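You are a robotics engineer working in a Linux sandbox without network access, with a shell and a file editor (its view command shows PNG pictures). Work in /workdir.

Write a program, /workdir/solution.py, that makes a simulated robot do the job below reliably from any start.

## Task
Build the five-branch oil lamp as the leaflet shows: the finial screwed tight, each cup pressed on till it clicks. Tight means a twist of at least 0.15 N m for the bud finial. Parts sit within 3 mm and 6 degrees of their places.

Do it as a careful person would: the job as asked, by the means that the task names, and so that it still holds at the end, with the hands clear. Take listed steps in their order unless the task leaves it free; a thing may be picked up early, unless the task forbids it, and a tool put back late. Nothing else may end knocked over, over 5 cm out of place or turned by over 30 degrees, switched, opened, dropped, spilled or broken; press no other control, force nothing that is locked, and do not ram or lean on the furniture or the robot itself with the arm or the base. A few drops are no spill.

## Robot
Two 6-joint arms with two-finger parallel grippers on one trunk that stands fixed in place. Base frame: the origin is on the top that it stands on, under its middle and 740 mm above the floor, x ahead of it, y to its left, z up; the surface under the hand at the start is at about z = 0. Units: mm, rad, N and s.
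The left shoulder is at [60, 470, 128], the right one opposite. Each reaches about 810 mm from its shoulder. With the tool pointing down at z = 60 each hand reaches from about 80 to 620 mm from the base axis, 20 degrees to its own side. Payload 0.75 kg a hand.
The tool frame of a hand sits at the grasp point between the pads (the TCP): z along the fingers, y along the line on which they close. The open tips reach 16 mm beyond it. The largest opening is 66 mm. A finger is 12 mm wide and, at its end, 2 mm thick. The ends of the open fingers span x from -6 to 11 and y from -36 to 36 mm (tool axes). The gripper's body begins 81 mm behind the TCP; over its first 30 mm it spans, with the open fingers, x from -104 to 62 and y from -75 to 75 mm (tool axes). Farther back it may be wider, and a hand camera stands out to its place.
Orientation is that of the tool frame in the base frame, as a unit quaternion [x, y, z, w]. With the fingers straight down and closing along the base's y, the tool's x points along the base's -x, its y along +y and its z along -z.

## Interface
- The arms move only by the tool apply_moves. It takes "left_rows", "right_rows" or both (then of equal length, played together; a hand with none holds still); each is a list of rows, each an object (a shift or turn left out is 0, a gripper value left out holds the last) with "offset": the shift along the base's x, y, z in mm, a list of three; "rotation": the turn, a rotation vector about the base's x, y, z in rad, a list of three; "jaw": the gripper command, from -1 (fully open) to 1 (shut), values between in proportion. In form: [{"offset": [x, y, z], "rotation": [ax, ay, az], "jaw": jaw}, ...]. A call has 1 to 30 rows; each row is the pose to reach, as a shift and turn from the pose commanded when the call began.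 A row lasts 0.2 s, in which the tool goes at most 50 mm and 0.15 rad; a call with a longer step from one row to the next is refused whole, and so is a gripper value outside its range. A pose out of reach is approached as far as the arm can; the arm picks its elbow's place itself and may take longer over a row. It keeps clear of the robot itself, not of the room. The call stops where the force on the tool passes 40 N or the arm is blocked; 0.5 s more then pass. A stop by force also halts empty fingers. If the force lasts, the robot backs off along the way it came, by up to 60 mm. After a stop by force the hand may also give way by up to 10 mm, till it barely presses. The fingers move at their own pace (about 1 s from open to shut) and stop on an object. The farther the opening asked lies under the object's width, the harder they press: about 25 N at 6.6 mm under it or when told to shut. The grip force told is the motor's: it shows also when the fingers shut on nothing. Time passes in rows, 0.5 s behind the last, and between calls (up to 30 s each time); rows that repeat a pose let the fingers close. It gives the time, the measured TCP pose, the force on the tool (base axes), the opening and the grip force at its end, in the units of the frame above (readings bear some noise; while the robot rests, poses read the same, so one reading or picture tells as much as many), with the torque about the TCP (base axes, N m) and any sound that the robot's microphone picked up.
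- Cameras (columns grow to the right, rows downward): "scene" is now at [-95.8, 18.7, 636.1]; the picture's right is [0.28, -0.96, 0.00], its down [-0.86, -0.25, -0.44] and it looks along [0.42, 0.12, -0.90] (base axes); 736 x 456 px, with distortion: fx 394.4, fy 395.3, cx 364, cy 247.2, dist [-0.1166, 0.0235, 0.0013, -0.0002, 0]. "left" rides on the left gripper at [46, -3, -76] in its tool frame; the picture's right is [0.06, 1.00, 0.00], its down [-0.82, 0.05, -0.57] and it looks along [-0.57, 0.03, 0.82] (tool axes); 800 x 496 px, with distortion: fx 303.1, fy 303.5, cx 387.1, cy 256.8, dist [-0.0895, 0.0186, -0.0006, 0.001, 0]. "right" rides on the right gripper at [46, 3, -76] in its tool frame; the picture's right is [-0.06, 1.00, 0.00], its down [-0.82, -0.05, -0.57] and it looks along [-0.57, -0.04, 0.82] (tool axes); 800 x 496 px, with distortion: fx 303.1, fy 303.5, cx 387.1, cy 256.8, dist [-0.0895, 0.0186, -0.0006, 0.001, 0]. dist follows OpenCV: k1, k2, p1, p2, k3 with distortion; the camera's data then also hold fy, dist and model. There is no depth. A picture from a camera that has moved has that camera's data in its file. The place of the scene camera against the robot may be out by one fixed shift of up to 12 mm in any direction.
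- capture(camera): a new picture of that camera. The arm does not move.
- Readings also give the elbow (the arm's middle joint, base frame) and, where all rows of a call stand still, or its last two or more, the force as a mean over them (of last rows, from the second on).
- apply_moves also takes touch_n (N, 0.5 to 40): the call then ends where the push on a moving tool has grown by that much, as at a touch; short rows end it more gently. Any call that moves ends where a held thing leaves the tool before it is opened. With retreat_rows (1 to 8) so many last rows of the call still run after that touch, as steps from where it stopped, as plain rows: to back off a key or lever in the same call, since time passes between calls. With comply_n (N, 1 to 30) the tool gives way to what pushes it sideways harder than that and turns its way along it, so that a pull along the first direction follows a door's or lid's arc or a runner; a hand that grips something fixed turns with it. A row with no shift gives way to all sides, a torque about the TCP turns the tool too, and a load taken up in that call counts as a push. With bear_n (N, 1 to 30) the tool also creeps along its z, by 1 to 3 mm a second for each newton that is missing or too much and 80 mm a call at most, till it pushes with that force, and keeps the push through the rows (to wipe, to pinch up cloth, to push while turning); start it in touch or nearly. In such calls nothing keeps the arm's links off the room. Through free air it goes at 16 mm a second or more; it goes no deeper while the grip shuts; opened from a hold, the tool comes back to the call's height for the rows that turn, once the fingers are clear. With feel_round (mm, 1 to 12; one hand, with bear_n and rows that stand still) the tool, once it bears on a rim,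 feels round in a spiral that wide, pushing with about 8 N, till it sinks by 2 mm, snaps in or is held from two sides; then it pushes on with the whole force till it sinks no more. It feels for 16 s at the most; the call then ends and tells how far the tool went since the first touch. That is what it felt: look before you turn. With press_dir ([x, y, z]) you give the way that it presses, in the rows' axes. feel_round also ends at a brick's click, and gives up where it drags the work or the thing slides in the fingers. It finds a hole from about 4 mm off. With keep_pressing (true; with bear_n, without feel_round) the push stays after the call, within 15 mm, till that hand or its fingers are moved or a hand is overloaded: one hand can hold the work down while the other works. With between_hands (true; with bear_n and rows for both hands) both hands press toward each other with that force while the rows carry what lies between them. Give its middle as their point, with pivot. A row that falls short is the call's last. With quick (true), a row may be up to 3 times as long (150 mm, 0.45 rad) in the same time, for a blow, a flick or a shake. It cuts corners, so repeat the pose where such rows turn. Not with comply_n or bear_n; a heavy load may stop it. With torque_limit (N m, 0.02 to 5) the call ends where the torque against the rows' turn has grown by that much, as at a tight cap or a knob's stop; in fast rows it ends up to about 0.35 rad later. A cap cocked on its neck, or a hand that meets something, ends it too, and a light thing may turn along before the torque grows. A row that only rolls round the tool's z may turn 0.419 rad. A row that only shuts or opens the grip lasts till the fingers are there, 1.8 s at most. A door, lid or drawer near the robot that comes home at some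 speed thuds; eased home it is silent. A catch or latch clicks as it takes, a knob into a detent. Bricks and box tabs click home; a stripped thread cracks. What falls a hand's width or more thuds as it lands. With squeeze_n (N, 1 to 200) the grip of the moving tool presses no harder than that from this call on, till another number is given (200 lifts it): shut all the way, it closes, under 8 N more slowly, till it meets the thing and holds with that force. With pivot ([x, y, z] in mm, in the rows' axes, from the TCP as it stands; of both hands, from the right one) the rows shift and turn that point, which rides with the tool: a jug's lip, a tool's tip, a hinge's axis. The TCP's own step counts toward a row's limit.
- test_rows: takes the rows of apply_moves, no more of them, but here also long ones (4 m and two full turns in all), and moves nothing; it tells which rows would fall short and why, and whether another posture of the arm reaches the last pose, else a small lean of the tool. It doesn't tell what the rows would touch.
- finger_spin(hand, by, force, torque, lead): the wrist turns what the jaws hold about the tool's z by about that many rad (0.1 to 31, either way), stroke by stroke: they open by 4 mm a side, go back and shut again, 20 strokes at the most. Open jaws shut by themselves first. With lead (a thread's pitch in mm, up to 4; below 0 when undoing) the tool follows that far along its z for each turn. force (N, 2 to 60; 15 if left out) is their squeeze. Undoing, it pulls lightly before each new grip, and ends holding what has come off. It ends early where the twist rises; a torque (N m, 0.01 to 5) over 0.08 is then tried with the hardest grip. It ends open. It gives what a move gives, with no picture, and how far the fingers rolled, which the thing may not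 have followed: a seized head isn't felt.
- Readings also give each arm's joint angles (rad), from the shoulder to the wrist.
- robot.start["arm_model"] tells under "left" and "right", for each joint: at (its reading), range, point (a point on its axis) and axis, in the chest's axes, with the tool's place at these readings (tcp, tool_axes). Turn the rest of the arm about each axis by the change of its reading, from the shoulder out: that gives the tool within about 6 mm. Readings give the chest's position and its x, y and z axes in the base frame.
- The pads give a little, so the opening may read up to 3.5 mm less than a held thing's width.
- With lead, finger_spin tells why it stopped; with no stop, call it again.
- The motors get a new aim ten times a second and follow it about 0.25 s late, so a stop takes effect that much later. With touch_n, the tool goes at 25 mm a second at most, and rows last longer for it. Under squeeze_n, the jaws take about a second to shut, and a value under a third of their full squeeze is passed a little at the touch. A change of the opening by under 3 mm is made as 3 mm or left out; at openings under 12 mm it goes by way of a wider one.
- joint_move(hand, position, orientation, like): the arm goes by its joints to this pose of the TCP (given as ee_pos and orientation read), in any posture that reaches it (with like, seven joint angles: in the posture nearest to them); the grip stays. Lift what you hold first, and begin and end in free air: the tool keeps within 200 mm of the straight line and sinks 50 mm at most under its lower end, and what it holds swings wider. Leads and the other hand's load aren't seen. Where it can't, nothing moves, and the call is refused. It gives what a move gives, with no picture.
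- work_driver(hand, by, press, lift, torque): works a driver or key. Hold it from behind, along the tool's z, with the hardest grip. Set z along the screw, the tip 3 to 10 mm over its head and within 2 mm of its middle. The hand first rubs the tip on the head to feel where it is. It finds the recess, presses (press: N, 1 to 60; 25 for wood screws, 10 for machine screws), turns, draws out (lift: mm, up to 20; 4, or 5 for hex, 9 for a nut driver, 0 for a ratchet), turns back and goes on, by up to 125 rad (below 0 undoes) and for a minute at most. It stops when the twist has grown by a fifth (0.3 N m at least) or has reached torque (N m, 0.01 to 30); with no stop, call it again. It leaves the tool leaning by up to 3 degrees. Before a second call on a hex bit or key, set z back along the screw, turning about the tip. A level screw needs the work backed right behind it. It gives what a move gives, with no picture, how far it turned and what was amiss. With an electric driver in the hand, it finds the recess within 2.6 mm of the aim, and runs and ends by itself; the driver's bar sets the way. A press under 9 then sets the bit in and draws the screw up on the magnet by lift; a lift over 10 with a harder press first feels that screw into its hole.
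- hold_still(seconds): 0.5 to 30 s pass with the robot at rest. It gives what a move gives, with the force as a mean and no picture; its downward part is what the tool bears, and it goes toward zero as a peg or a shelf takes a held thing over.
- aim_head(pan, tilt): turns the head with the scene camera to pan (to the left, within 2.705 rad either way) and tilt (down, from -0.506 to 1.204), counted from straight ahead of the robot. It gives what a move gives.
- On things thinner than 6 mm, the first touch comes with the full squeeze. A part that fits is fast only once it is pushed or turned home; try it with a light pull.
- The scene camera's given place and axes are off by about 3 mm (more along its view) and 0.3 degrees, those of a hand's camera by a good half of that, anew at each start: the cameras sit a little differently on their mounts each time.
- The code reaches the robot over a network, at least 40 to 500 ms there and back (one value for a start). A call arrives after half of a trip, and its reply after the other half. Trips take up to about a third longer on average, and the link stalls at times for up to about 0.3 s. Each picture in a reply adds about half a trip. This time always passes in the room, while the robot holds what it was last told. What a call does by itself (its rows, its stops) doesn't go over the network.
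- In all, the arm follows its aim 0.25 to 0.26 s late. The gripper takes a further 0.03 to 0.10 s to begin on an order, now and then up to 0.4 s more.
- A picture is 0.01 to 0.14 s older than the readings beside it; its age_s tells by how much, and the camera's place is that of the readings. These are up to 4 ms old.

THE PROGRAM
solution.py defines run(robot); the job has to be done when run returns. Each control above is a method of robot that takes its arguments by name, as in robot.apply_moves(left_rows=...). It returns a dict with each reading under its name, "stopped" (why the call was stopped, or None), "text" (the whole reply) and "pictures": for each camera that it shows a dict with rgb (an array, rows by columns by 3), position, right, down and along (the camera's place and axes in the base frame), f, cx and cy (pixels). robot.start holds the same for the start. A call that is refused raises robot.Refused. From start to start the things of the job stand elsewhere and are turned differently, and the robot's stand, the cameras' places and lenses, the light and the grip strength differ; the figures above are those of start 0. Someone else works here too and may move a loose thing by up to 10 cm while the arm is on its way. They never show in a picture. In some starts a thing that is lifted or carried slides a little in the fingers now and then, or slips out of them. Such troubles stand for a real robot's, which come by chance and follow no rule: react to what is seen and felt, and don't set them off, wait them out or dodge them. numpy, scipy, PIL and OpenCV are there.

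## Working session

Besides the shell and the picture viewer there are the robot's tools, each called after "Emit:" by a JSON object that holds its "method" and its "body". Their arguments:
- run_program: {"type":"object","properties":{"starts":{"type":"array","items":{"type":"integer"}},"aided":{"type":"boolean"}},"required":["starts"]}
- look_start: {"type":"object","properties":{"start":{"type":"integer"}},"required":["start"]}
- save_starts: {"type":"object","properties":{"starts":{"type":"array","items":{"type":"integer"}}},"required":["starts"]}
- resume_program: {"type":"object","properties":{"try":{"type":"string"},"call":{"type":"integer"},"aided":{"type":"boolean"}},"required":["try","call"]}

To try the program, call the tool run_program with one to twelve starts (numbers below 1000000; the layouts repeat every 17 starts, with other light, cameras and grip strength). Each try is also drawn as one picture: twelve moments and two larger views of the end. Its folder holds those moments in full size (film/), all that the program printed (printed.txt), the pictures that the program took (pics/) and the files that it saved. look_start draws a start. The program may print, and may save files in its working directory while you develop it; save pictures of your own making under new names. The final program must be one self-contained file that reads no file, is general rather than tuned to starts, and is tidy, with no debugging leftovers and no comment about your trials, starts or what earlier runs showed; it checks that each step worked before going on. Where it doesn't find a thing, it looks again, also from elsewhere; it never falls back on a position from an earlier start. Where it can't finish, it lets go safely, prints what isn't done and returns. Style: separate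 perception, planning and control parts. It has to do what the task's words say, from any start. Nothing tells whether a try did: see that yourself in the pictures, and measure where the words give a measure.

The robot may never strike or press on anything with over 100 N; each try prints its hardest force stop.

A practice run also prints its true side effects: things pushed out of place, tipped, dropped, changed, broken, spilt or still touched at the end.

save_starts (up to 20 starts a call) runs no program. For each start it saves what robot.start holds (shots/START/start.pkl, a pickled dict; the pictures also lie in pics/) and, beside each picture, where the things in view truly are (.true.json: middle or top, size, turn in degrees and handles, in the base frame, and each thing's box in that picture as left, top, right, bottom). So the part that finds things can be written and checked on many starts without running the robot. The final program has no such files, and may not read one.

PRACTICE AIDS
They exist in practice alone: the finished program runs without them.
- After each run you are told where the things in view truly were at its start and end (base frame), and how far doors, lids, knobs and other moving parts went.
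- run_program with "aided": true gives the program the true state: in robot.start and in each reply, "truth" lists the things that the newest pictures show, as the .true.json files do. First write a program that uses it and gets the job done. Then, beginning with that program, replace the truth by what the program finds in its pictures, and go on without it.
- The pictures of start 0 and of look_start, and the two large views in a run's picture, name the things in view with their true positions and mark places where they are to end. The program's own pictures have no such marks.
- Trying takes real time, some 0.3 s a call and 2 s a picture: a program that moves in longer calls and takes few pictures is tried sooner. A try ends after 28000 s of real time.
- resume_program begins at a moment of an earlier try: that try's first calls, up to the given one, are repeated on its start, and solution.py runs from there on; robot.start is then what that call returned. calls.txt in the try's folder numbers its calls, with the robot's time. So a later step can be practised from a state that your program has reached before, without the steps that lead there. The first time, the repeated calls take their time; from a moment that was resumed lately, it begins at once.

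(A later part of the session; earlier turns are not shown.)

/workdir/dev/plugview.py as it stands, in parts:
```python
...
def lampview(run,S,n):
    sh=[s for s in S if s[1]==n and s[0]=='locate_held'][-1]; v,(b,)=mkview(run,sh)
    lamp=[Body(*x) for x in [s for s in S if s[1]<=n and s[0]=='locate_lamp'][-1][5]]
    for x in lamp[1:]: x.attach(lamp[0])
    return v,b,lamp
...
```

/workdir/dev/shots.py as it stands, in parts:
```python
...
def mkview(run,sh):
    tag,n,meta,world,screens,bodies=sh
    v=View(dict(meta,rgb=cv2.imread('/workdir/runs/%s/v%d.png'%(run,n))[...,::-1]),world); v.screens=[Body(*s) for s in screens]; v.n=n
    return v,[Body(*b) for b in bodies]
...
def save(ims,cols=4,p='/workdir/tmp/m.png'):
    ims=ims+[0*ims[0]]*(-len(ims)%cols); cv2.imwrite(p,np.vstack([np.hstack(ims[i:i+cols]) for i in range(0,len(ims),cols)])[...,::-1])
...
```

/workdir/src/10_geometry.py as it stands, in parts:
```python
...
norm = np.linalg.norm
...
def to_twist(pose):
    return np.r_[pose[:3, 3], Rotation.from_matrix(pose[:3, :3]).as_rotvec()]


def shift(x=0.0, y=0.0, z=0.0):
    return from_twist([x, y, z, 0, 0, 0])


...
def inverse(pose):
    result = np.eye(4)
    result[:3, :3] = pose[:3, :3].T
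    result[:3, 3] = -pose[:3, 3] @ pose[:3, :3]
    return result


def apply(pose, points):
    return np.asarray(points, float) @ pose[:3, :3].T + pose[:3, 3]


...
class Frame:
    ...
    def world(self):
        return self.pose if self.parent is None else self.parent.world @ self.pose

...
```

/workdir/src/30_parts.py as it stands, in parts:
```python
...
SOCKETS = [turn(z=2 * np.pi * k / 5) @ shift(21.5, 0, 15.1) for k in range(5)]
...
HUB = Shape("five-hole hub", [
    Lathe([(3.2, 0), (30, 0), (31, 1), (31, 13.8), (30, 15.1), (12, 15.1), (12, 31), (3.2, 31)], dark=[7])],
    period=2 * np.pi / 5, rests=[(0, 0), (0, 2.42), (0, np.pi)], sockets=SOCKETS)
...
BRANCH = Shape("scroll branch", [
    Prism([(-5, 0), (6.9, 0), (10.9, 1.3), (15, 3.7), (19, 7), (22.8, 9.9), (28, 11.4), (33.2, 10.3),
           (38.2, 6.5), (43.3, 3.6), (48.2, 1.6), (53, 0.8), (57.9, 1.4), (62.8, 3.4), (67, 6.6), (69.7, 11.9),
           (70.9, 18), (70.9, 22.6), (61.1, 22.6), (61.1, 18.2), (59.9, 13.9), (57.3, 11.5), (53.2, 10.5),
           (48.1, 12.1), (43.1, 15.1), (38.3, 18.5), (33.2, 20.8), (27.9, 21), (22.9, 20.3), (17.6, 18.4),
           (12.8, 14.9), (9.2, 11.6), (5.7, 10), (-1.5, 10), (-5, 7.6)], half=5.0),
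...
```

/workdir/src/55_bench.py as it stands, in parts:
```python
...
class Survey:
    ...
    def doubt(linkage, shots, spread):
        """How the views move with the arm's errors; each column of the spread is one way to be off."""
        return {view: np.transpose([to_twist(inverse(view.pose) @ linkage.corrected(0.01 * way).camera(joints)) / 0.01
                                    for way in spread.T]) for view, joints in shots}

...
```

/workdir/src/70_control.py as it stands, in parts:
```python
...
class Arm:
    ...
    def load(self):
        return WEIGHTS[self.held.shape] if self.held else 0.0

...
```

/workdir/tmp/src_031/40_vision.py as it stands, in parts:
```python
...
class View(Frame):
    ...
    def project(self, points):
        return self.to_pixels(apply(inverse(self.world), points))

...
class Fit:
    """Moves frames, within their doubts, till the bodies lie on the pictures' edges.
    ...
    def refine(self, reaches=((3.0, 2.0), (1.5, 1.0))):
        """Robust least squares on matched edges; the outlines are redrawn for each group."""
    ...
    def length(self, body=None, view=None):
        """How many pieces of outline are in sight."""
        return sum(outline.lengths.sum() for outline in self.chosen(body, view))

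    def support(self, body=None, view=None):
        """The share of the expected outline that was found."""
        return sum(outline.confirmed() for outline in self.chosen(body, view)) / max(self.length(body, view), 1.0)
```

```bash
cd /workdir; cat > dev/stiff.py <<'E'
import sys,pickle,numpy as np
np.set_printoptions(precision=3,suppress=True,linewidth=200)
for d in sys.argv[1:]:
    R=pickle.load(open(d+'/rec.pkl','rb'))
    for arm in('left','right'):
        r=[x for x in R if x['arm']==arm]
        aim=np.array([x['aim'] for x in r]); q=np.array([x['q'] for x in r]); tau=np.array([x['tau'] for x in r])
        da=np.diff(aim,axis=0); dq=np.diff(q,axis=0); dt=np.diff(tau,axis=0)
        ok=abs(da).max(1)<0.03
        print(d[-7:],arm,ok.sum())
        for j in range(6):
            A=np.c_[da[ok,j],dq[ok,j]]; c,*_=np.linalg.lstsq(A,dt[ok,j],rcond=None)
            print('  j',j,'coef',c,'res',np.std(dt[ok,j]-A@c).round(3),'sd tau',np.std(dt[ok,j]).round(3),'sd da,dq,dlag mrad',(1e3*np.std(A,axis=0)),1e3*np.std(A[:,0]-A[:,1]).round(5))
E
python dev/stiff.py runs/036_start16 runs/036_start5; python - <<'E'
import pickle
R=pickle.load(open('/workdir/runs/036_start16/rec.pkl','rb'))
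for x in R:
    if 1016<x['n']<1049: print(x['n'],x['t'],(1e3*(x['aim']-x['q'])).round(1),(1e3*x['q']).round(1),x['tau'].round(2))
E
```

```text
start16 left 499
  j 0 coef [-67.949  48.143] res 0.491 sd tau 0.5 sd da,dq,dlag mrad [1.537 2.013] 1.6800000000000002
  j 1 coef [-43.33   20.068] res 1.089 sd tau 1.09 sd da,dq,dlag mrad [1.863 1.75 ] 2.1
  j 2 coef [-136.632   82.996] res 1.419 sd tau 1.494 sd da,dq,dlag mrad [4.096 4.754] 3.7399999999999998
  j 3 coef [-81.768   8.747] res 0.179 sd tau 0.181 sd da,dq,dlag mrad [0.075 2.633] 2.63
  j 4 coef [-10.345  26.186] res 0.705 sd tau 0.721 sd da,dq,dlag mrad [6.232 6.68 ] 4.71
  j 5 coef [-0.063  3.254] res 0.044 sd tau 0.046 sd da,dq,dlag mrad [0.318 3.544] 3.52
start16 right 906
  j 0 coef [-100.352   83.298] res 0.48 sd tau 0.506 sd da,dq,dlag mrad [2.423 2.192] 1.63
  j 1 coef [-79.557  58.623] res 0.96 sd tau 0.969 sd da,dq,dlag mrad [1.845 1.504] 1.86
  j 2 coef [-117.464   70.296] res 1.306 sd tau 1.369 sd da,dq,dlag mrad [4.906 5.293] 3.66
  j 3 coef [-18.049   6.466] res 0.167 sd tau 0.168 sd da,dq,dlag mrad [1.002 2.423] 2.33
  j 4 coef [-14.307  29.224] res 0.606 sd tau 0.626 sd da,dq,dlag mrad [7.069 7.605] 4.78
  j 5 coef [-1.326  1.691] res 0.044 sd tau 0.045 sd da,dq,dlag mrad [2.114 3.334] 2.77
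_start5 left 465
  j 0 coef [-218.758  294.623] res 1.577 sd tau 1.606 sd da,dq,dlag mrad [1.014 1.173] 1.11
  j 1 coef [-105.201   -9.718] res 1.846 sd tau 1.856 sd da,dq,dlag mrad [1.747 3.238] 3.54
  j 2 coef [-138.145   10.061] res 2.517 sd tau 2.619 sd da,dq,dlag mrad [4.184 7.64 ] 7.17
  j 3 coef [-827.322   41.498] res 0.397 sd tau 0.413 sd da,dq,dlag mrad [0.045 2.586] 2.59
  j 4 coef [-11.406  59.804] res 1.942 sd tau 1.979 sd da,dq,dlag mrad [5.353 6.693] 5.1000000000000005
  j 5 coef [-5.063 -0.17 ] res 0.035 sd tau 0.035 sd da,dq,dlag mrad [0.908 3.549] 3.5
_start5 right 175
  j 0 coef [-104.055   55.549] res 0.418 sd tau 0.433 sd da,dq,dlag mrad [1.41  1.739] 1.36
  j 1 coef [91.697 71.104] res 1.236 sd tau 1.243 sd da,dq,dlag mrad [0.399 1.718] 1.72
  j 2 coef [-188.21   132.619] res 1.663 sd tau 1.801 sd da,dq,dlag mrad [4.618 5.096] 3.6
  j 3 coef [60.381 -0.962] res 0.182 sd tau 0.183 sd da,dq,dlag mrad [0.276 2.241] 2.26
  j 4 coef [-0.565 21.789] res 0.835 sd tau 0.857 sd da,dq,dlag mrad [5.977 6.122] 3.69
  j 5 coef [-3.726  5.015] res 0.042 sd tau 0.045 sd da,dq,dlag mrad [1.147 3.086] 3.18
1017 1527.9 [ -1.   -3.7 -10.3   1.4   6.2  -4.3] [1045.3  340.3 1511.1  487.4  934.7 2315.4] [-0.49 -1.56 -1.53  0.1  -0.32 -0.02]
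1018 1529.1 [-0.6 -4.6 -8.   4.1  6.7 -4.1] [1045.7  341.3 1516.7  484.8  932.5 2315.3] [ 0.34 -1.27 -0.93  0.18 -0.13 -0.03]
1019 1530.2 [  2.6  -3.2 -13.4   0.8   7.6  -4. ] [1044.6  339.9 1531.3  488.1  923.7 2315.2] [-0.38 -1.2  -1.43  0.13 -0.34 -0.03]
1020 1531.4 [ 4.2 -5.1 -4.9  2.7 -3.2 -5.4] [1047.7  341.7 1533.8  486.2  916.6 2316.6] [-0.46 -1.51 -1.41  0.06 -0.23 -0.05]
1021 1532.6 [ 1.6 -6.  -9.2  1.8  4.4 -5.1] [1053.5  342.6 1548.7  487.   893.6 2316.2] [-0.43 -1.17 -1.13  0.05 -0.14 -0.03]
1022 1533.8 [ 1.4 -6.7 -5.5  1.5  0.4 -4.6] [1053.6  343.3 1549.   487.4  892.6 2315.8] [ 0.2  -1.54 -1.59  0.3  -0.27 -0.04]
1023 1535.0 [ 1.3 -6.8 -7.  -0.6 -1.1 -1.6] [1053.5  343.4 1554.4  489.5  889.7 2312.8] [ 0.3  -1.47 -0.9   0.19  0.16 -0.04]
1024 1536.2 [  1.2  -5.9 -10.2  -2.    5.1  -1.8] [1053.3  342.5 1559.2  490.8  879.4 2313. ] [-0.97 -3.68 -3.03  0.31 -0.58 -0.07]
1026 1537.9 [ -0.3  -6.  -12.   -1.4   8.7  -3.3] [1053.   342.6 1559.3  490.3  879.2 2314.5] [-0.6  -2.76 -2.58  0.29 -0.63 -0.06]
1028 1539.7 [ -0.8  -5.8 -12.3  -2.2   8.9  -1.8] [1052.3  342.4 1560.7  491.   878.5 2313. ] [-0.47 -2.68 -2.31  0.29 -0.49 -0.03]
1030 1541.4 [ -1.1  -5.8 -12.3  -3.1   9.2  -1.3] [1051.5  342.4 1561.9  492.   877.2 2312.5] [-0.07 -2.9  -2.22  0.31 -0.28 -0.09]
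1032 1543.3 [ -1.9  -7.6 -10.5  -0.3   6.   -4.5] [1051.   344.2 1560.7  489.2  880.6 2315.7] [ 0.4   0.07  1.39 -0.04  0.72  0.06]
1034 1545.1 [-2.  -7.5 -8.5 -0.4  3.6 -6.3] [1050.5  344.1 1561.9  489.3  879.2 2317.5] [ 0.36 -0.31  0.86  0.    0.55  0.01]
1036 1546.8 [ -4.5  -7.4 -10.3   2.3   7.5  -8.2] [1051.1  344.1 1562.2  486.6  878.7 2319.4] [ 0.53 -0.26  0.75  0.    0.49 -0.05]
1038 1548.7 [ -5.2  -8.5 -11.2  -0.    8.8  -7.9] [1050.   345.1 1561.3  488.9  880.8 2319.1] [ 0.73  0.09  1.82 -0.14  1.05 -0.03]
1040 1550.4 [ -6.8  -8.6 -12.6  -0.1  12.   -7.7] [1049.8  345.3 1561.1  488.9  881.  2318.9] [ 1.05 -0.26  0.22  0.18  0.16 -0.05]
1042 1552.2 [ -8.5  -9.7 -13.4   0.1  14.1  -8.3] [1049.6  346.4 1559.3  488.7  883.6 2319.5] [ 1.15  0.2   1.    0.1   0.47 -0.04]
1044 1553.9 [-10.2  -9.7 -14.5   0.1  16.7  -8.3] [1049.6  346.4 1559.3  488.7  883.6 2319.5] [ 1.36  0.01  0.74  0.16  0.42 -0.08]
1046 1555.6 [-11.1  -9.5 -17.2  -3.   20.3  -5.6] [1048.7  346.1 1560.4  491.8  883.4 2316.8] [ 2.    0.64  0.63  0.34  0.19 -0.08]
1048 1557.3 [-12.5 -10.  -15.4  -2.   18.9  -9.8] [1048.7  346.6 1558.8  490.9  885.5 2321. ] [1.59 1.15 1.51 0.25 0.5  0.  ]
```

```bash
cd /workdir; cat dev/plugview.py dev/shots.py; cat src/40_vision.py
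```

```text
from shots import *
def lampview(run,S,n):
    sh=[s for s in S if s[1]==n and s[0]=='locate_held'][-1]; v,(b,)=mkview(run,sh)
    lamp=[Body(*x) for x in [s for s in S if s[1]<=n and s[0]=='locate_lamp'][-1][5]]
    for x in lamp[1:]: x.attach(lamp[0])
    return v,b,lamp
if __name__=='__main__':
    ims=[]
    for a in sys.argv[1:]:
        run,n=a.split(':'); S=load(run,'shots.pkl'); n=[s[1] for s in S if s[0]=='locate_held' and s[1]>=int(n)][0]; v,b,lamp=lampview(run,S,n)
        f=Fit([v],lamp+[b],[]); f.draw(); [o.match(1.0) for o in f.outlines]
        im=zoom(v,f.outlines,apply(b.world,[[-12,0,-13],[12,0,10],[0,15,0],[0,-15,0]]),440,35); cv2.putText(im,run+' %d'%n,(4,16),0,.5,(255,255,255)); ims.append(im)
    save(ims,3)
from core import *
cv2.setNumThreads(1)
class U(pickle.Unpickler):
    def persistent_load(s,k): return None if k=="robot" else globals()[k.replace("Worker","Fitter")]
def load(run,name): return U(open('/workdir/runs/%s/%s'%(run,name),'rb')).load()
def mkview(run,sh):
    tag,n,meta,world,screens,bodies=sh
    v=View(dict(meta,rgb=cv2.imread('/workdir/runs/%s/v%d.png'%(run,n))[...,::-1]),world); v.screens=[Body(*s) for s in screens]; v.n=n
    return v,[Body(*b) for b in bodies]
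def show(run,ns,size=330,which=-1,pad=40):
    ims=[]
    for n in ns:
        sh=[s for s in load(run,'shots.pkl') if s[1]==n][-1]; v,bs=mkview(run,sh); f=Fit([v],bs,[]); f.draw(); [o.match(1.0) for o in f.outlines]
        im=zoom(v,f.outlines,bs[which].points,size,pad); cv2.putText(im,str(n),(4,16),0,.5,(255,255,255)); ims.append(im)
    return ims
def save(ims,cols=4,p='/workdir/tmp/m.png'):
    ims=ims+[0*ims[0]]*(-len(ims)%cols); cv2.imwrite(p,np.vstack([np.hstack(ims[i:i+cols]) for i in range(0,len(ims),cols)])[...,::-1])
if __name__=='__main__': ims=show(sys.argv[1],list(map(int,sys.argv[2:]))); save(ims,min(4,len(ims)))
def scene(run,k=-1,head=np.eye(4)):
    p=sorted(glob.glob('/workdir/runs/%s/pics/*scene.json'%run))[k]; d=json.load(open(p)); d['rgb']=np.ascontiguousarray(cv2.imread(p[:-4]+'png')[...,::-1])
    return View(d,head@camera_pose(d))
# ======================================================================================
# Perception, part 1: fitting shapes to the edges in pictures
# ======================================================================================


def sample(image, columns, rows):
    return cv2.remap(image, np.float32(columns), np.float32(rows), cv2.INTER_LINEAR,
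                     borderMode=cv2.BORDER_REPLICATE)


def saturate(value, knee):
    return value ** 2 / (value ** 2 + knee ** 2)


def camera_pose(picture):
    pose = shift(*picture["position"])
    axes = np.array([picture["right"], picture["down"], picture["along"]]).T
    pose[:3, :3] = Rotation.from_matrix(axes).as_matrix()
    return pose


class View(Frame):
    """A picture and the pose of its camera. Screens are bodies that only block the sight."""

    def __init__(self, picture, pose, parent=None):
        super().__init__(pose, parent)
        self.focal = np.array([picture["f"], picture.get("fy", picture["f"])])
        self.centre = np.array([picture["cx"], picture["cy"]])
        self.distortion = np.array(picture.get("dist", np.zeros(5)), float)
        self.rgb = np.asarray(picture["rgb"])
        self.size = np.array(self.rgb.shape[1::-1])
        self.screens = []
        red, green, blue = cv2.split(cv2.GaussianBlur(np.float32(self.rgb), (0, 0), 0.55))
        chroma = cv2.GaussianBlur(red - (green + blue) / 2, (0, 0), 0.6)
        luma = 0.3 * red + 0.59 * green + 0.11 * blue
        glare = 0.25 * np.clip((red - 235) / 18, 0, 1)
        warmth = np.clip(2 * chroma / (red + green + blue + 20) + glare, -0.05, 0.3)
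        warmth += 0.12 * np.clip(((green + 8) / (blue + 8) - 1.55) / 0.4, 0, 1)
        self.channels = cv2.merge([luma, chroma, warmth])

    def to_pixels(self, local):
        k1, k2, p1, p2, k3 = self.distortion
        x, y = np.moveaxis(local[..., :2] / np.maximum(local[..., 2:], 1.0), -1, 0)
        r2 = np.minimum(x * x + y * y, 4.0)
        radial = 1 + r2 * (k1 + r2 * (k2 + r2 * k3))
        bent = np.stack([x * radial + 2 * p1 * x * y + p2 * (r2 + 2 * x * x),
                         y * radial + p1 * (r2 + 2 * y * y) + 2 * p2 * x * y], -1)
        return bent * self.focal + self.centre

    def project(self, points):
        return self.to_pixels(apply(inverse(self.world), points))

    def shows(self, points, border=4):
        local = apply(inverse(self.world), points)
        pixels = self.to_pixels(local)
        inside = ((pixels > border) & (pixels < self.size - 1 - border)).all(-1)
        return inside & (local[..., 2] > 0.4 * norm(local, axis=-1))

    def rays(self, pixels):
        matrix = np.array([[self.focal[0], 0, self.centre[0]], [0, self.focal[1], self.centre[1]], [0, 0, 1]])
        flat = cv2.undistortPoints(np.float64(pixels).reshape(-1, 1, 2), matrix, self.distortion)[:, 0]
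        return np.c_[flat, np.ones(len(flat))] @ self.world[:3, :3].T

    def on_level(self, pixels, z):
        eye, rays = self.world[:3, 3], self.rays(pixels)
        return eye + rays * ((z - eye[2]) / np.minimum(rays[:, 2:], -1e-3))

    def slopes(self, pixels, blur):
        """Gradients of log brightness and of warmth at rows of pixels, scaled to the height of a step."""
        low = np.int32(np.clip([pixels[..., k].min() - 3 * blur for k in (0, 1)], 0, self.size - 4))
        high = np.int32(np.clip([pixels[..., k].max() + 3 * blur for k in (0, 1)], low + 4, self.size))
        window = self.channels[low[1]:high[1], low[0]:high[0]]
        image = cv2.GaussianBlur(cv2.merge([np.log(window[..., 0] + 20), window[..., 2]]), (0, 0), blur)
        gain = 2.5 * np.hypot(blur, 1) / 8
        slopes = cv2.merge([cv2.Sobel(image, cv2.CV_32F, dx, 1 - dx, scale=gain) for dx in (1, 0)])
        return sample(slopes, pixels[..., 0] - low[0], pixels[..., 1] - low[1])

    def hidden(self, points, bodies):
        eye = self.world[:3, 3]
        hidden = np.zeros(len(points), bool)
        rays = unit(points - eye)
        for body in list(bodies) + self.screens:
            toward = body.middle - eye
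            near = np.flatnonzero(~hidden & (norm(np.cross(rays, toward), axis=1) < body.shape.radius + 3))
            if len(near):
                back = inverse(body.world)
                margin = 1.2 if body in self.screens else -0.3
                hidden[near] = body.shape.hides(apply(back, eye), apply(back, points[near]), margin)
        return hidden


class Outline:
    """The pieces of edge by which one body should show in one view."""

    SPACING = 3.0

    def __init__(self, view, body, scenery):
        self.view, self.body = view, body
        eye = apply(inverse(body.world), view.world[:3, 3])
        spacing = max(self.SPACING * norm(eye - body.shape.middle) / view.focal[0], 0.7)
        points, tangents, outsides, kinds = body.shape.edges(eye, spacing)
        world = apply(body.world, points)
        pixels = view.project(world)
        along, outward = (view.project(apply(body.world, points + 0.1 * v)) - pixels for v in (tangents, outsides))
        normals = unit(along)[:, ::-1] * [1, -1]
        normals *= np.where((normals * outward).sum(1) < 0, -1, 1)[:, None]
        lengths = np.minimum(norm(along, axis=1) * 10 * spacing / self.SPACING, 1.5)
        keep = np.flatnonzero(view.shows(world) & (lengths > 0.15))
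        keep = keep[~view.hidden(world[keep], scenery)]
        self.points, self.normals, self.kinds, self.lengths = points[keep], normals[keep], kinds[keep], lengths[keep]
        self.targets = self.trust = None

    def pixels(self):
        return self.view.project(apply(self.body.world, self.points))

    def motion(self, doubts, count):
        """How the pixels move with each of so many unknowns: an array of pieces x 2 x unknowns."""
        world = apply(self.body.world, self.points)
        moved = self.view.project(world[:, None] + 0.01 * np.eye(4, 3))
        flow = np.moveaxis(moved[:, :3] - moved[:, 3:], 1, 2) / 0.01
        twists = np.zeros((6, count))
        for sign, frames in ((1, self.body.chain()), (-1, self.view.chain())):
            twists += sum(sign * adjoint(frame.world) @ doubts[frame] for frame in frames if frame in doubts)
        return np.concatenate([flow, np.cross(world[:, None], flow)], 2) @ twists

    def match(self, reach):
        """Picks for each piece the likeliest edge of the picture along its normal."""
        pixels = self.pixels()
        offsets = np.arange(-2 * reach - 2.5, 2 * reach + 2.6, 0.5)
        line = pixels[:, None] + offsets[:, None] * self.normals[:, None]
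        aside = (self.normals[:, ::-1] * [1, -1])[:, None]
        profile = sum(sample(self.view.channels, *np.moveaxis(line + k * aside, -1, 0)) for k in (-1, 0, 1)) / 3
        slope = profile[:, 5:-3] - profile[:, 3:-5]
        strength = np.hypot(slope[..., 0], 1.3 * slope[..., 1])
        level = (profile[:, 8:, 0] + profile[:, :-8, 0]) / 2 + 20
        quality = saturate(strength / level, 0.07)
        cooling = np.clip((profile[:, :-8, 2] - profile[:, 8:, 2]) / 0.14, 0, 1)
        kinds, offsets = self.kinds[:, None], offsets[4:-4]
        quality *= np.where(kinds == BRASS, 0.35 + 0.65 * cooling, np.where(kinds == DARK, slope[..., 0] < 0, 0.6))
        peak = np.zeros(strength.shape, bool)
        peak[:, 1:-1] = (strength[:, 1:-1] > strength[:, :-2]) & (strength[:, 1:-1] >= strength[:, 2:])
        quality *= peak
        best = np.clip((quality * np.exp(-0.5 * (offsets / reach) ** 2)).argmax(1), 1, len(offsets) - 2)
        piece = np.arange(len(best))
        before, at, after = (strength[piece, best + k] for k in (-1, 0, 1))
        fine = np.clip(0.25 * (after - before) / np.maximum(2 * at - before - after, 1e-6), -0.25, 0.25)
        self.targets = pixels + (offsets[best] + fine)[:, None] * self.normals
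        self.trust = quality[piece, best]

    def misses(self):
        return ((self.targets - self.pixels()) * self.normals).sum(1)

    def confirmed(self):
        """The length of outline, in pieces, that lies on edges of the picture."""
        return (self.lengths * np.minimum(self.trust / 0.15, 1) * (abs(self.misses()) < 1.0)).sum()

    def scores(self, pixels, pieces, blur):
        """How well each of many placings (rows of pixels) of the given pieces meets edges."""
        slope = self.view.slopes(pixels, blur)
        normals, kinds = np.float32(self.normals[pieces]), self.kinds[pieces]
        light = slope[..., 0] * normals[:, 0] + slope[..., 2] * normals[:, 1]
        warm = np.maximum(-slope[..., 1] * normals[:, 0] - slope[..., 3] * normals[:, 1], 0)
        light = np.where(kinds == DARK, np.maximum(-light, 0), abs(light))
        lengths = self.lengths[pieces]
        return (light / (light + 0.3)) @ (lengths * np.where(kinds == DARK, 1.3, 0.45)) \
            + (warm / (warm + 0.15)) @ (lengths * (kinds == BRASS))


class Fit:
    """Moves frames, within their doubts, till the bodies lie on the pictures' edges.

    Each doubt maps frames to columns of twists; the frames of one doubt move together.
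    """

    PIXEL_NOISE = 0.9
    # Rounds of the search: least doubt, blur and scatter in pixels, placings tried and kept.
    ROUNDS = ((14, 9, 20, 1200, 40), (14, 9, 9, 800, 30), (2.4, 4, 6, 500, 24), (2.4, 4, 4, 400, 16),
              (1.2, 2, 2.5, 400, 10), (1.2, 2, 1.5, 300, 6), (0.6, 1, 0.9, 300, 4), (0.6, 1, 0.5, 200, 1))

    def __init__(self, views, bodies, doubts, scenery=()):
        self.views, self.bodies = views, list(bodies)
        self.scenery = self.bodies + [body for body in scenery if body not in self.bodies]
        firsts = np.cumsum([0] + [next(iter(doubt.values())).shape[1] for doubt in doubts])
        self.state = np.zeros(firsts[-1])
        self.doubts = {frame: np.zeros((6, firsts[-1])) for doubt in doubts for frame in doubt}
        for doubt, first, last in zip(doubts, firsts, firsts[1:]):
            for frame, columns in doubt.items():
                self.doubts[frame][:, first:last] = columns
        self.origins = {frame: frame.pose for frame in self.doubts}
        self.information = np.eye(len(self.state))
        self.expected = 0 * self.state
        self.outlines = []

    def place(self, state):
        self.state = state
        for frame, columns in self.doubts.items():
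            frame.pose = self.origins[frame] @ from_twist(columns @ state)

    def motion(self, outline):
        return outline.motion(self.doubts, len(self.state))

    def undo(self):
        self.place(0 * self.state)

    def draw(self):
        outlines = [Outline(view, body, self.scenery) for view in self.views for body in self.bodies
                    if view.shows(body.points[::7]).any()]
        self.outlines = [outline for outline in outlines if len(outline.points) > 3]

    def search(self, pieces=260):
        """A coarse random search over the doubts that narrows round the best placings."""
        self.draw()
        if not self.outlines:
            return self
        random = np.random.default_rng(0)
        share = min(1.0, pieces / sum(len(outline.points) for outline in self.outlines))
        picks = [random.permutation(len(o.points))[:max(int(share * len(o.points)), 2)] for o in self.outlines]
        bases = [np.float32(o.pixels()[pick]) for o, pick in zip(self.outlines, picks)]
        motions = [np.float32(self.motion(o)[pick]) for o, pick in zip(self.outlines, picks)]
        flat = np.concatenate(motions).reshape(-1, len(self.state))
        moved = max(np.count_nonzero(abs(flat).sum(1)) / 2, 1)
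        power, axes = np.linalg.eigh(flat.T @ flat / moved)
        pixels_per_sigma = np.sqrt(np.maximum(power, 1e-9))
        best = np.zeros((1, len(self.state)))
        rounds = [entry for entry in self.ROUNDS if entry[0] < pixels_per_sigma.max()]
        for number, (_, blur, scatter, count, kept) in enumerate(rounds):
            scatter, count = (scatter, count) if number else (np.inf, 2 * count)
            noise = random.normal(size=(count, len(self.state))) * np.minimum(scatter / pixels_per_sigma, 1.2)
            steps = np.r_[best, 0 * best[:1], best[np.arange(count) % len(best)]
                          + noise * (pixels_per_sigma > 0.4 * blur) @ axes.T]
            score = -0.35 * ((self.state + steps) ** 2).sum(1)
            for outline, pick, base, motion in zip(self.outlines, picks, bases, motions):
                pixels = base + (np.float32(steps) @ motion.reshape(-1, len(self.state)).T).reshape(len(steps), -1, 2)
                score = score + outline.scores(pixels, pick, blur)
            best = steps[np.argsort(-score)[:kept]]
        self.place(self.state + best[0])
        return self

    def refine(self, reaches=((3.0, 2.0), (1.5, 1.0))):
        """Robust least squares on matched edges; the outlines are redrawn for each group."""
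        for group in reaches:
            self.draw()
            if not self.outlines:
                break
            rows = np.concatenate([np.einsum("na,nak->nk", o.normals, self.motion(o)) for o in self.outlines])
            for reach in group:
                for outline in self.outlines:
                    outline.match(reach)
                misses = np.concatenate([o.misses() for o in self.outlines])
                trust = np.concatenate([o.trust * o.lengths for o in self.outlines]) / self.PIXEL_NOISE ** 2
                step = 0 * self.state
                for scale in (0.8, 0.5, 0.4, 0.4):
                    weights = trust / (1 + ((misses - rows @ step) / (scale * reach)) ** 2)
                    self.information = rows.T @ (rows * weights[:, None]) + np.eye(len(step))
                    step = np.linalg.solve(self.information, rows.T @ (weights * misses) + self.expected - self.state)
                self.place(self.state + step)
        return self

    def solve(self):
        return self.search().refine()

    def chosen(self, body, view):
        return [outline for outline in self.outlines if body in (None, outline.body) and view in (None, outline.view)]

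    def length(self, body=None, view=None):
        """How many pieces of outline are in sight."""
        return sum(outline.lengths.sum() for outline in self.chosen(body, view))

    def support(self, body=None, view=None):
        """The share of the expected outline that was found."""
        return sum(outline.confirmed() for outline in self.chosen(body, view)) / max(self.length(body, view), 1.0)
```

```bash
cd /workdir; cat src/10_geometry.py
```

```text
from collections import Counter, namedtuple
from contextlib import suppress
from itertools import chain

import cv2
import numpy as np
from scipy.optimize import linear_sum_assignment
from scipy.sparse.csgraph import dijkstra
from scipy.spatial import ConvexHull
from scipy.spatial.transform import Rotation

# ======================================================================================
# Geometry: poses are 4 x 4 matrices; twists are (shift, rotation vector). mm and rad.
# ======================================================================================

UP = np.array([0.0, 0.0, 1.0])
norm = np.linalg.norm


def unit(v):
    return v / np.maximum(norm(v, axis=-1, keepdims=True), 1e-9)


def wrap(angle):
    return (angle + np.pi) % (2 * np.pi) - np.pi


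def ramp(value, low, high):
    return np.clip((value - low) / (high - low), 0, 1)


def evenly(count, span=2 * np.pi):
    return np.linspace(0, span, count, endpoint=False)


def heading(v):
    return np.arctan2(v[1], v[0])


def from_twist(twist):
    pose = np.eye(4)
    pose[:3, :3] = cv2.Rodrigues(np.array(twist[3:], float))[0]
    pose[:3, 3] = twist[:3]
    return pose


def to_twist(pose):
    return np.r_[pose[:3, 3], Rotation.from_matrix(pose[:3, :3]).as_rotvec()]


def shift(x=0.0, y=0.0, z=0.0):
    return from_twist([x, y, z, 0, 0, 0])


def turn(x=0.0, y=0.0, z=0.0):
    return from_twist([0, 0, 0, x, y, z])


def inverse(pose):
    result = np.eye(4)
    result[:3, :3] = pose[:3, :3].T
    result[:3, 3] = -pose[:3, 3] @ pose[:3, :3]
    return result


def apply(pose, points):
    return np.asarray(points, float) @ pose[:3, :3].T + pose[:3, 3]


def difference(goal, pose):
    """The shift and the turn, both in base axes, that lead from pose to goal."""
    return np.r_[goal[:3, 3] - pose[:3, 3], to_twist(goal @ inverse(pose))[3:]]


def displaced(pose, step):
    """The pose after a shift and a turn about its own origin, both in base axes."""
    result = from_twist(step)
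    result[:3, :3] = result[:3, :3] @ pose[:3, :3]
    result[:3, 3] += pose[:3, 3]
    return result


def lean(pose):
    return np.arccos(np.clip(pose[2, 2], -1, 1))


def adjoint(pose):
    """Carries twists from the pose's own frame into the frame that it is given in."""
    axes = pose[:3, :3]
    return np.block([[axes, np.cross(pose[:3, 3], axes.T).T], [np.zeros((3, 3)), axes]])


class Frame:
    """A pose that may ride on another frame."""

    def __init__(self, pose, parent=None):
        self.pose, self.parent = pose, parent

    @property
    def world(self):
        return self.pose if self.parent is None else self.parent.world @ self.pose

    def chain(self):
        return [self] + ([] if self.parent is None else self.parent.chain())

    def attach(self, parent, world=None):
        world = self.world if world is None else world
        self.pose = world if parent is None else inverse(parent.world) @ world
        self.parent = parent

    def doubt(self, shifts, turns, about=None):
        """How the frame may be off: a twist of one standard deviation for each axis of a world pose."""
        sigma = np.r_[np.broadcast_to(shifts, 3), np.broadcast_to(turns, 3)]
        columns = np.diag(sigma)[:, sigma > 0]
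        return {self: columns if about is None else adjoint(inverse(self.world) @ about) @ columns}
```

```bash
cd /workdir/dev; cat > plugfit.py <<'E'
from plugview import *
np.set_printoptions(precision=2,suppress=True,linewidth=200)
run=sys.argv[1]; a,b_=map(int,sys.argv[2:4]); S=load(run,'shots.pkl'); K=np.array([1,1,1,57.3,57.3,57.3])
for n in [s[1] for s in S if s[0]=='locate_held' and a<=s[1]<=b_]:
    v,b,lamp=lampview(run,S,n); hub=[x for x in lamp if x.shape is HUB][0]
    tip=b.world@shift(z=-13); s=min(SOCKETS,key=lambda s:norm((hub.world@s-tip)[:3,3])); seat=hub.world@s
    k=to_twist(inverse(seat)@tip)*K
    v.screens+=[b]
    f=Fit([v],lamp,[lamp[0].doubt(1.5,0.01,seat)]).refine(((4,3,2),(1.5,1,1)))
    print(n,'kin',k,'vis',to_twist(inverse(hub.world@s)@tip)*K,'%.2f'%f.support(),'hub %.0f %.2f'%(f.length(hub),f.support(hub)))
E
python plugfit.py 036_start16 1010 1135
```

```text
1014 kin [25.61  1.21 23.12  0.1  -1.77 -0.32] vis [25.57  1.28 23.03  0.04 -1.76 -0.29] 0.81 hub 290 0.76
1016 kin [-2.97 -1.26 15.32 -4.13  5.84 -0.64] vis [-2.84 -1.23 15.86 -4.13  5.79 -0.63] 0.76 hub 195 0.68
1025 kin [-2.48 -1.01  0.1  -3.64  6.04 -1.74] vis [-2.43 -1.11  0.24 -3.71  5.98 -1.74] 0.81 hub 280 0.74
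1027 kin [-2.28 -0.8  -0.05 -3.69  6.06 -1.8 ] vis [-2.24 -0.88  0.09 -3.75  6.   -1.81] 0.81 hub 279 0.74
1029 kin [-2.03 -0.62 -0.35 -3.72  6.07 -1.86] vis [-1.99 -0.71 -0.14 -3.79  6.02 -1.87] 0.83 hub 282 0.75
1031 kin [-1.71 -0.13 -0.58 -3.74  6.06 -1.96] vis [-1.68 -0.44 -0.44 -3.81  6.01 -1.95] 0.83 hub 283 0.74
1033 kin [-1.16 -0.09 -1.31 -3.92  5.97 -2.16] vis [-0.86 -0.18 -1.29 -3.96  5.9  -2.17] 0.84 hub 291 0.75
1035 kin [-0.97  0.15 -1.49 -3.99  6.   -2.21] vis [-0.67  0.07 -1.5  -4.04  5.93 -2.2 ] 0.84 hub 293 0.74
1037 kin [-0.93  0.1  -1.72 -4.02  5.93 -2.2 ] vis [-0.64  0.04 -1.69 -4.07  5.87 -2.2 ] 0.84 hub 294 0.76
1039 kin [-0.36  0.13 -1.94 -4.04  5.89 -2.2 ] vis [-0.38  0.03 -1.96 -4.09  5.84 -2.18] 0.83 hub 294 0.74
1041 kin [-0.35  0.14 -2.02 -4.12  5.9  -2.22] vis [-0.39  0.01 -2.01 -4.18  5.85 -2.21] 0.82 hub 293 0.73
1043 kin [-0.43  0.17 -2.1  -4.15  5.92 -2.23] vis [-0.38  0.01 -2.02 -4.22  5.87 -2.22] 0.83 hub 294 0.75
1045 kin [-0.42  0.23 -2.09 -4.17  5.91 -2.24] vis [-0.39  0.06 -2.06 -4.23  5.86 -2.21] 0.81 hub 293 0.73
1047 kin [-0.56  0.21 -2.06 -4.24  5.95 -2.18] vis [-0.36  0.01 -1.99 -4.3   5.9  -2.19] 0.84 hub 294 0.76
1051 kin [-1.33  2.23  9.21  3.9   3.96 -0.21] vis [-1.29  1.9   9.45  3.85  3.89 -0.22] 0.73 hub 222 0.67
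1063 kin [-2.12  2.21  0.31  6.13  5.76 -1.42] vis [-2.29  2.02  0.52  6.1   5.7  -1.42] 0.81 hub 276 0.79
1065 kin [-2.38  2.41  0.51  6.29  5.87 -1.5 ] vis [-2.29  2.15  0.65  6.25  5.81 -1.52] 0.82 hub 275 0.79
1067 kin [-1.81  1.32 -0.19  6.03  5.66 -1.49] vis [-1.61  1.09  0.1   6.    5.61 -1.53] 0.82 hub 280 0.79
1069 kin [-1.93  0.62  0.12  6.08  5.67 -1.42] vis [-1.81  0.55  0.17  6.06  5.6  -1.45] 0.82 hub 283 0.80
1071 kin [-1.14 -0.35 -0.78  5.8   5.43 -1.33] vis [-1.03 -0.64 -0.35  5.76  5.39 -1.34] 0.83 hub 286 0.83
1073 kin [-0.76 -0.48 -0.53  5.67  5.4  -1.34] vis [-0.52 -0.83 -0.27  5.63  5.32 -1.37] 0.82 hub 289 0.81
1075 kin [-0.62 -0.7  -0.24  5.64  5.34 -1.31] vis [-0.38 -1.03  0.01  5.6   5.27 -1.35] 0.82 hub 289 0.79
1077 kin [ 0.14 -0.64 -0.32  5.54  5.26 -1.32] vis [ 0.25 -1.06 -0.02  5.51  5.2  -1.34] 0.83 hub 290 0.81
1079 kin [ 1.21 -1.33  0.05  5.23  4.78 -1.42] vis [ 1.39 -1.63  0.39  5.2   4.75 -1.45] 0.83 hub 295 0.80
1081 kin [ 1.5  -1.73  0.29  5.23  4.71 -1.18] vis [ 1.71 -2.    0.68  5.2   4.67 -1.2 ] 0.82 hub 297 0.81
1083 kin [ 1.68 -1.98  0.77  5.24  4.67 -1.13] vis [ 1.9  -2.23  0.88  5.21  4.63 -1.12] 0.83 hub 298 0.83
1085 kin [ 3.12 -3.92  0.69  4.85  4.28 -0.87] vis [ 3.06 -4.11  0.93  4.81  4.22 -0.9 ] 0.83 hub 316 0.82
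1089 kin [-2.55  0.31 11.64 -4.14  4.57 -0.9 ] vis [-2.42 -0.17 12.18 -4.16  4.54 -0.86] 0.75 hub 208 0.66
1096 kin [-2.1  -1.44 -0.04 -3.73  4.3  -1.4 ] vis [-2.3  -1.58  0.06 -3.8   4.27 -1.34] 0.74 hub 279 0.69
1098 kin [-1.86 -1.23 -0.25 -3.75  4.36 -1.46] vis [-2.01 -1.4  -0.12 -3.83  4.32 -1.43] 0.76 hub 284 0.69
1100 kin [-1.65 -1.03 -0.44 -3.68  4.36 -1.42] vis [-1.82 -1.17 -0.29 -3.76  4.32 -1.35] 0.75 hub 285 0.72
1102 kin [-1.2  -0.44 -0.98 -3.67  4.35 -1.37] vis [-1.34 -0.77 -0.86 -3.74  4.32 -1.37] 0.79 hub 287 0.73
1104 kin [-0.76 -0.04 -1.87 -3.77  4.32 -1.75] vis [-0.63 -0.1  -1.73 -3.85  4.26 -1.72] 0.80 hub 293 0.74
1106 kin [-0.51 -0.01 -2.4  -3.83  4.24 -1.76] vis [-0.35 -0.13 -2.28 -3.9   4.19 -1.75] 0.81 hub 297 0.73
1108 kin [-0.49 -0.11 -2.63 -3.77  4.19 -1.8 ] vis [-0.31 -0.12 -2.68 -3.85  4.15 -1.78] 0.81 hub 299 0.73
1110 kin [-0.52 -0.16 -2.91 -3.81  4.22 -1.82] vis [-0.34 -0.13 -2.98 -3.88  4.17 -1.81] 0.81 hub 300 0.73
1112 kin [-0.47 -0.23 -3.08 -3.82  4.25 -1.75] vis [-0.33 -0.14 -3.14 -3.89  4.2  -1.71] 0.82 hub 300 0.73
1116 kin [-0.53  0.58 -4.84  0.06  0.9   0.16] vis [-0.61  0.09 -4.68 -0.    0.89  0.15] 0.70 hub 278 0.65
1119 kin [-1.08  2.64  9.32  3.71  3.95 -0.61] vis [-1.18  2.55  9.55  3.7   3.89 -0.55] 0.71 hub 223 0.63
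1130 kin [-2.19  2.09 -0.06  5.43  5.35 -1.7 ] vis [-2.13  1.84  0.24  5.38  5.31 -1.69] 0.84 hub 280 0.78
1132 kin [-1.91  1.91 -0.29  5.46  5.34 -1.73] vis [-1.8   1.64 -0.04  5.42  5.29 -1.73] 0.84 hub 285 0.79
1134 kin [-1.12  1.44 -0.94  5.67  5.09 -1.73] vis [-1.11  1.03 -0.72  5.61  5.05 -1.73] 0.82 hub 287 0.79
```

```bash
cd /workdir/dev; cat > tenon.py <<'E'
from shots import *
best=[];bs=[]
for run in ['036_start13','036_start16','036_start6']:
    S=load(run,'shots.pkl')
    for sh in S:
        eye=sh[3][:3,3]
        for shp,w in sh[5]:
            if shp is BRANCH and sh[0] in('locate','locate_held'):
                e=apply(inverse(w),eye)-[0,0,-13]; d=norm(e)
                if abs(e[1])/d>0.7: best.append((d,run,sh,apply(w,[0,0,-9])))
            if shp is HUB and sh[0] in('locate','locate_held'):
                for s in SOCKETS:
                    p=(w@s)[:3,3]; bs.append((norm(p-eye),run,sh,p))
ims=[]
for L in (best,bs):
  L.sort(key=lambda x:x[0]); seen=[]
  for d,run,sh,p in L:
    if any(r==run and abs(n-sh[1])<25 for r,n in seen): continue
    seen.append((run,sh[1])); v,_=mkview(run,sh); c=v.project(p); r=int(9*303/d)
    im=cv2.resize(cv2.getRectSubPix(np.ascontiguousarray(v.rgb),(2*r,2*r),tuple(map(float,c))),(320,320),interpolation=cv2.INTER_CUBIC); ims.append(im)
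    if len(seen)==4: break
save(ims,4)
E
python tenon.py
```

```text
(no output)
```

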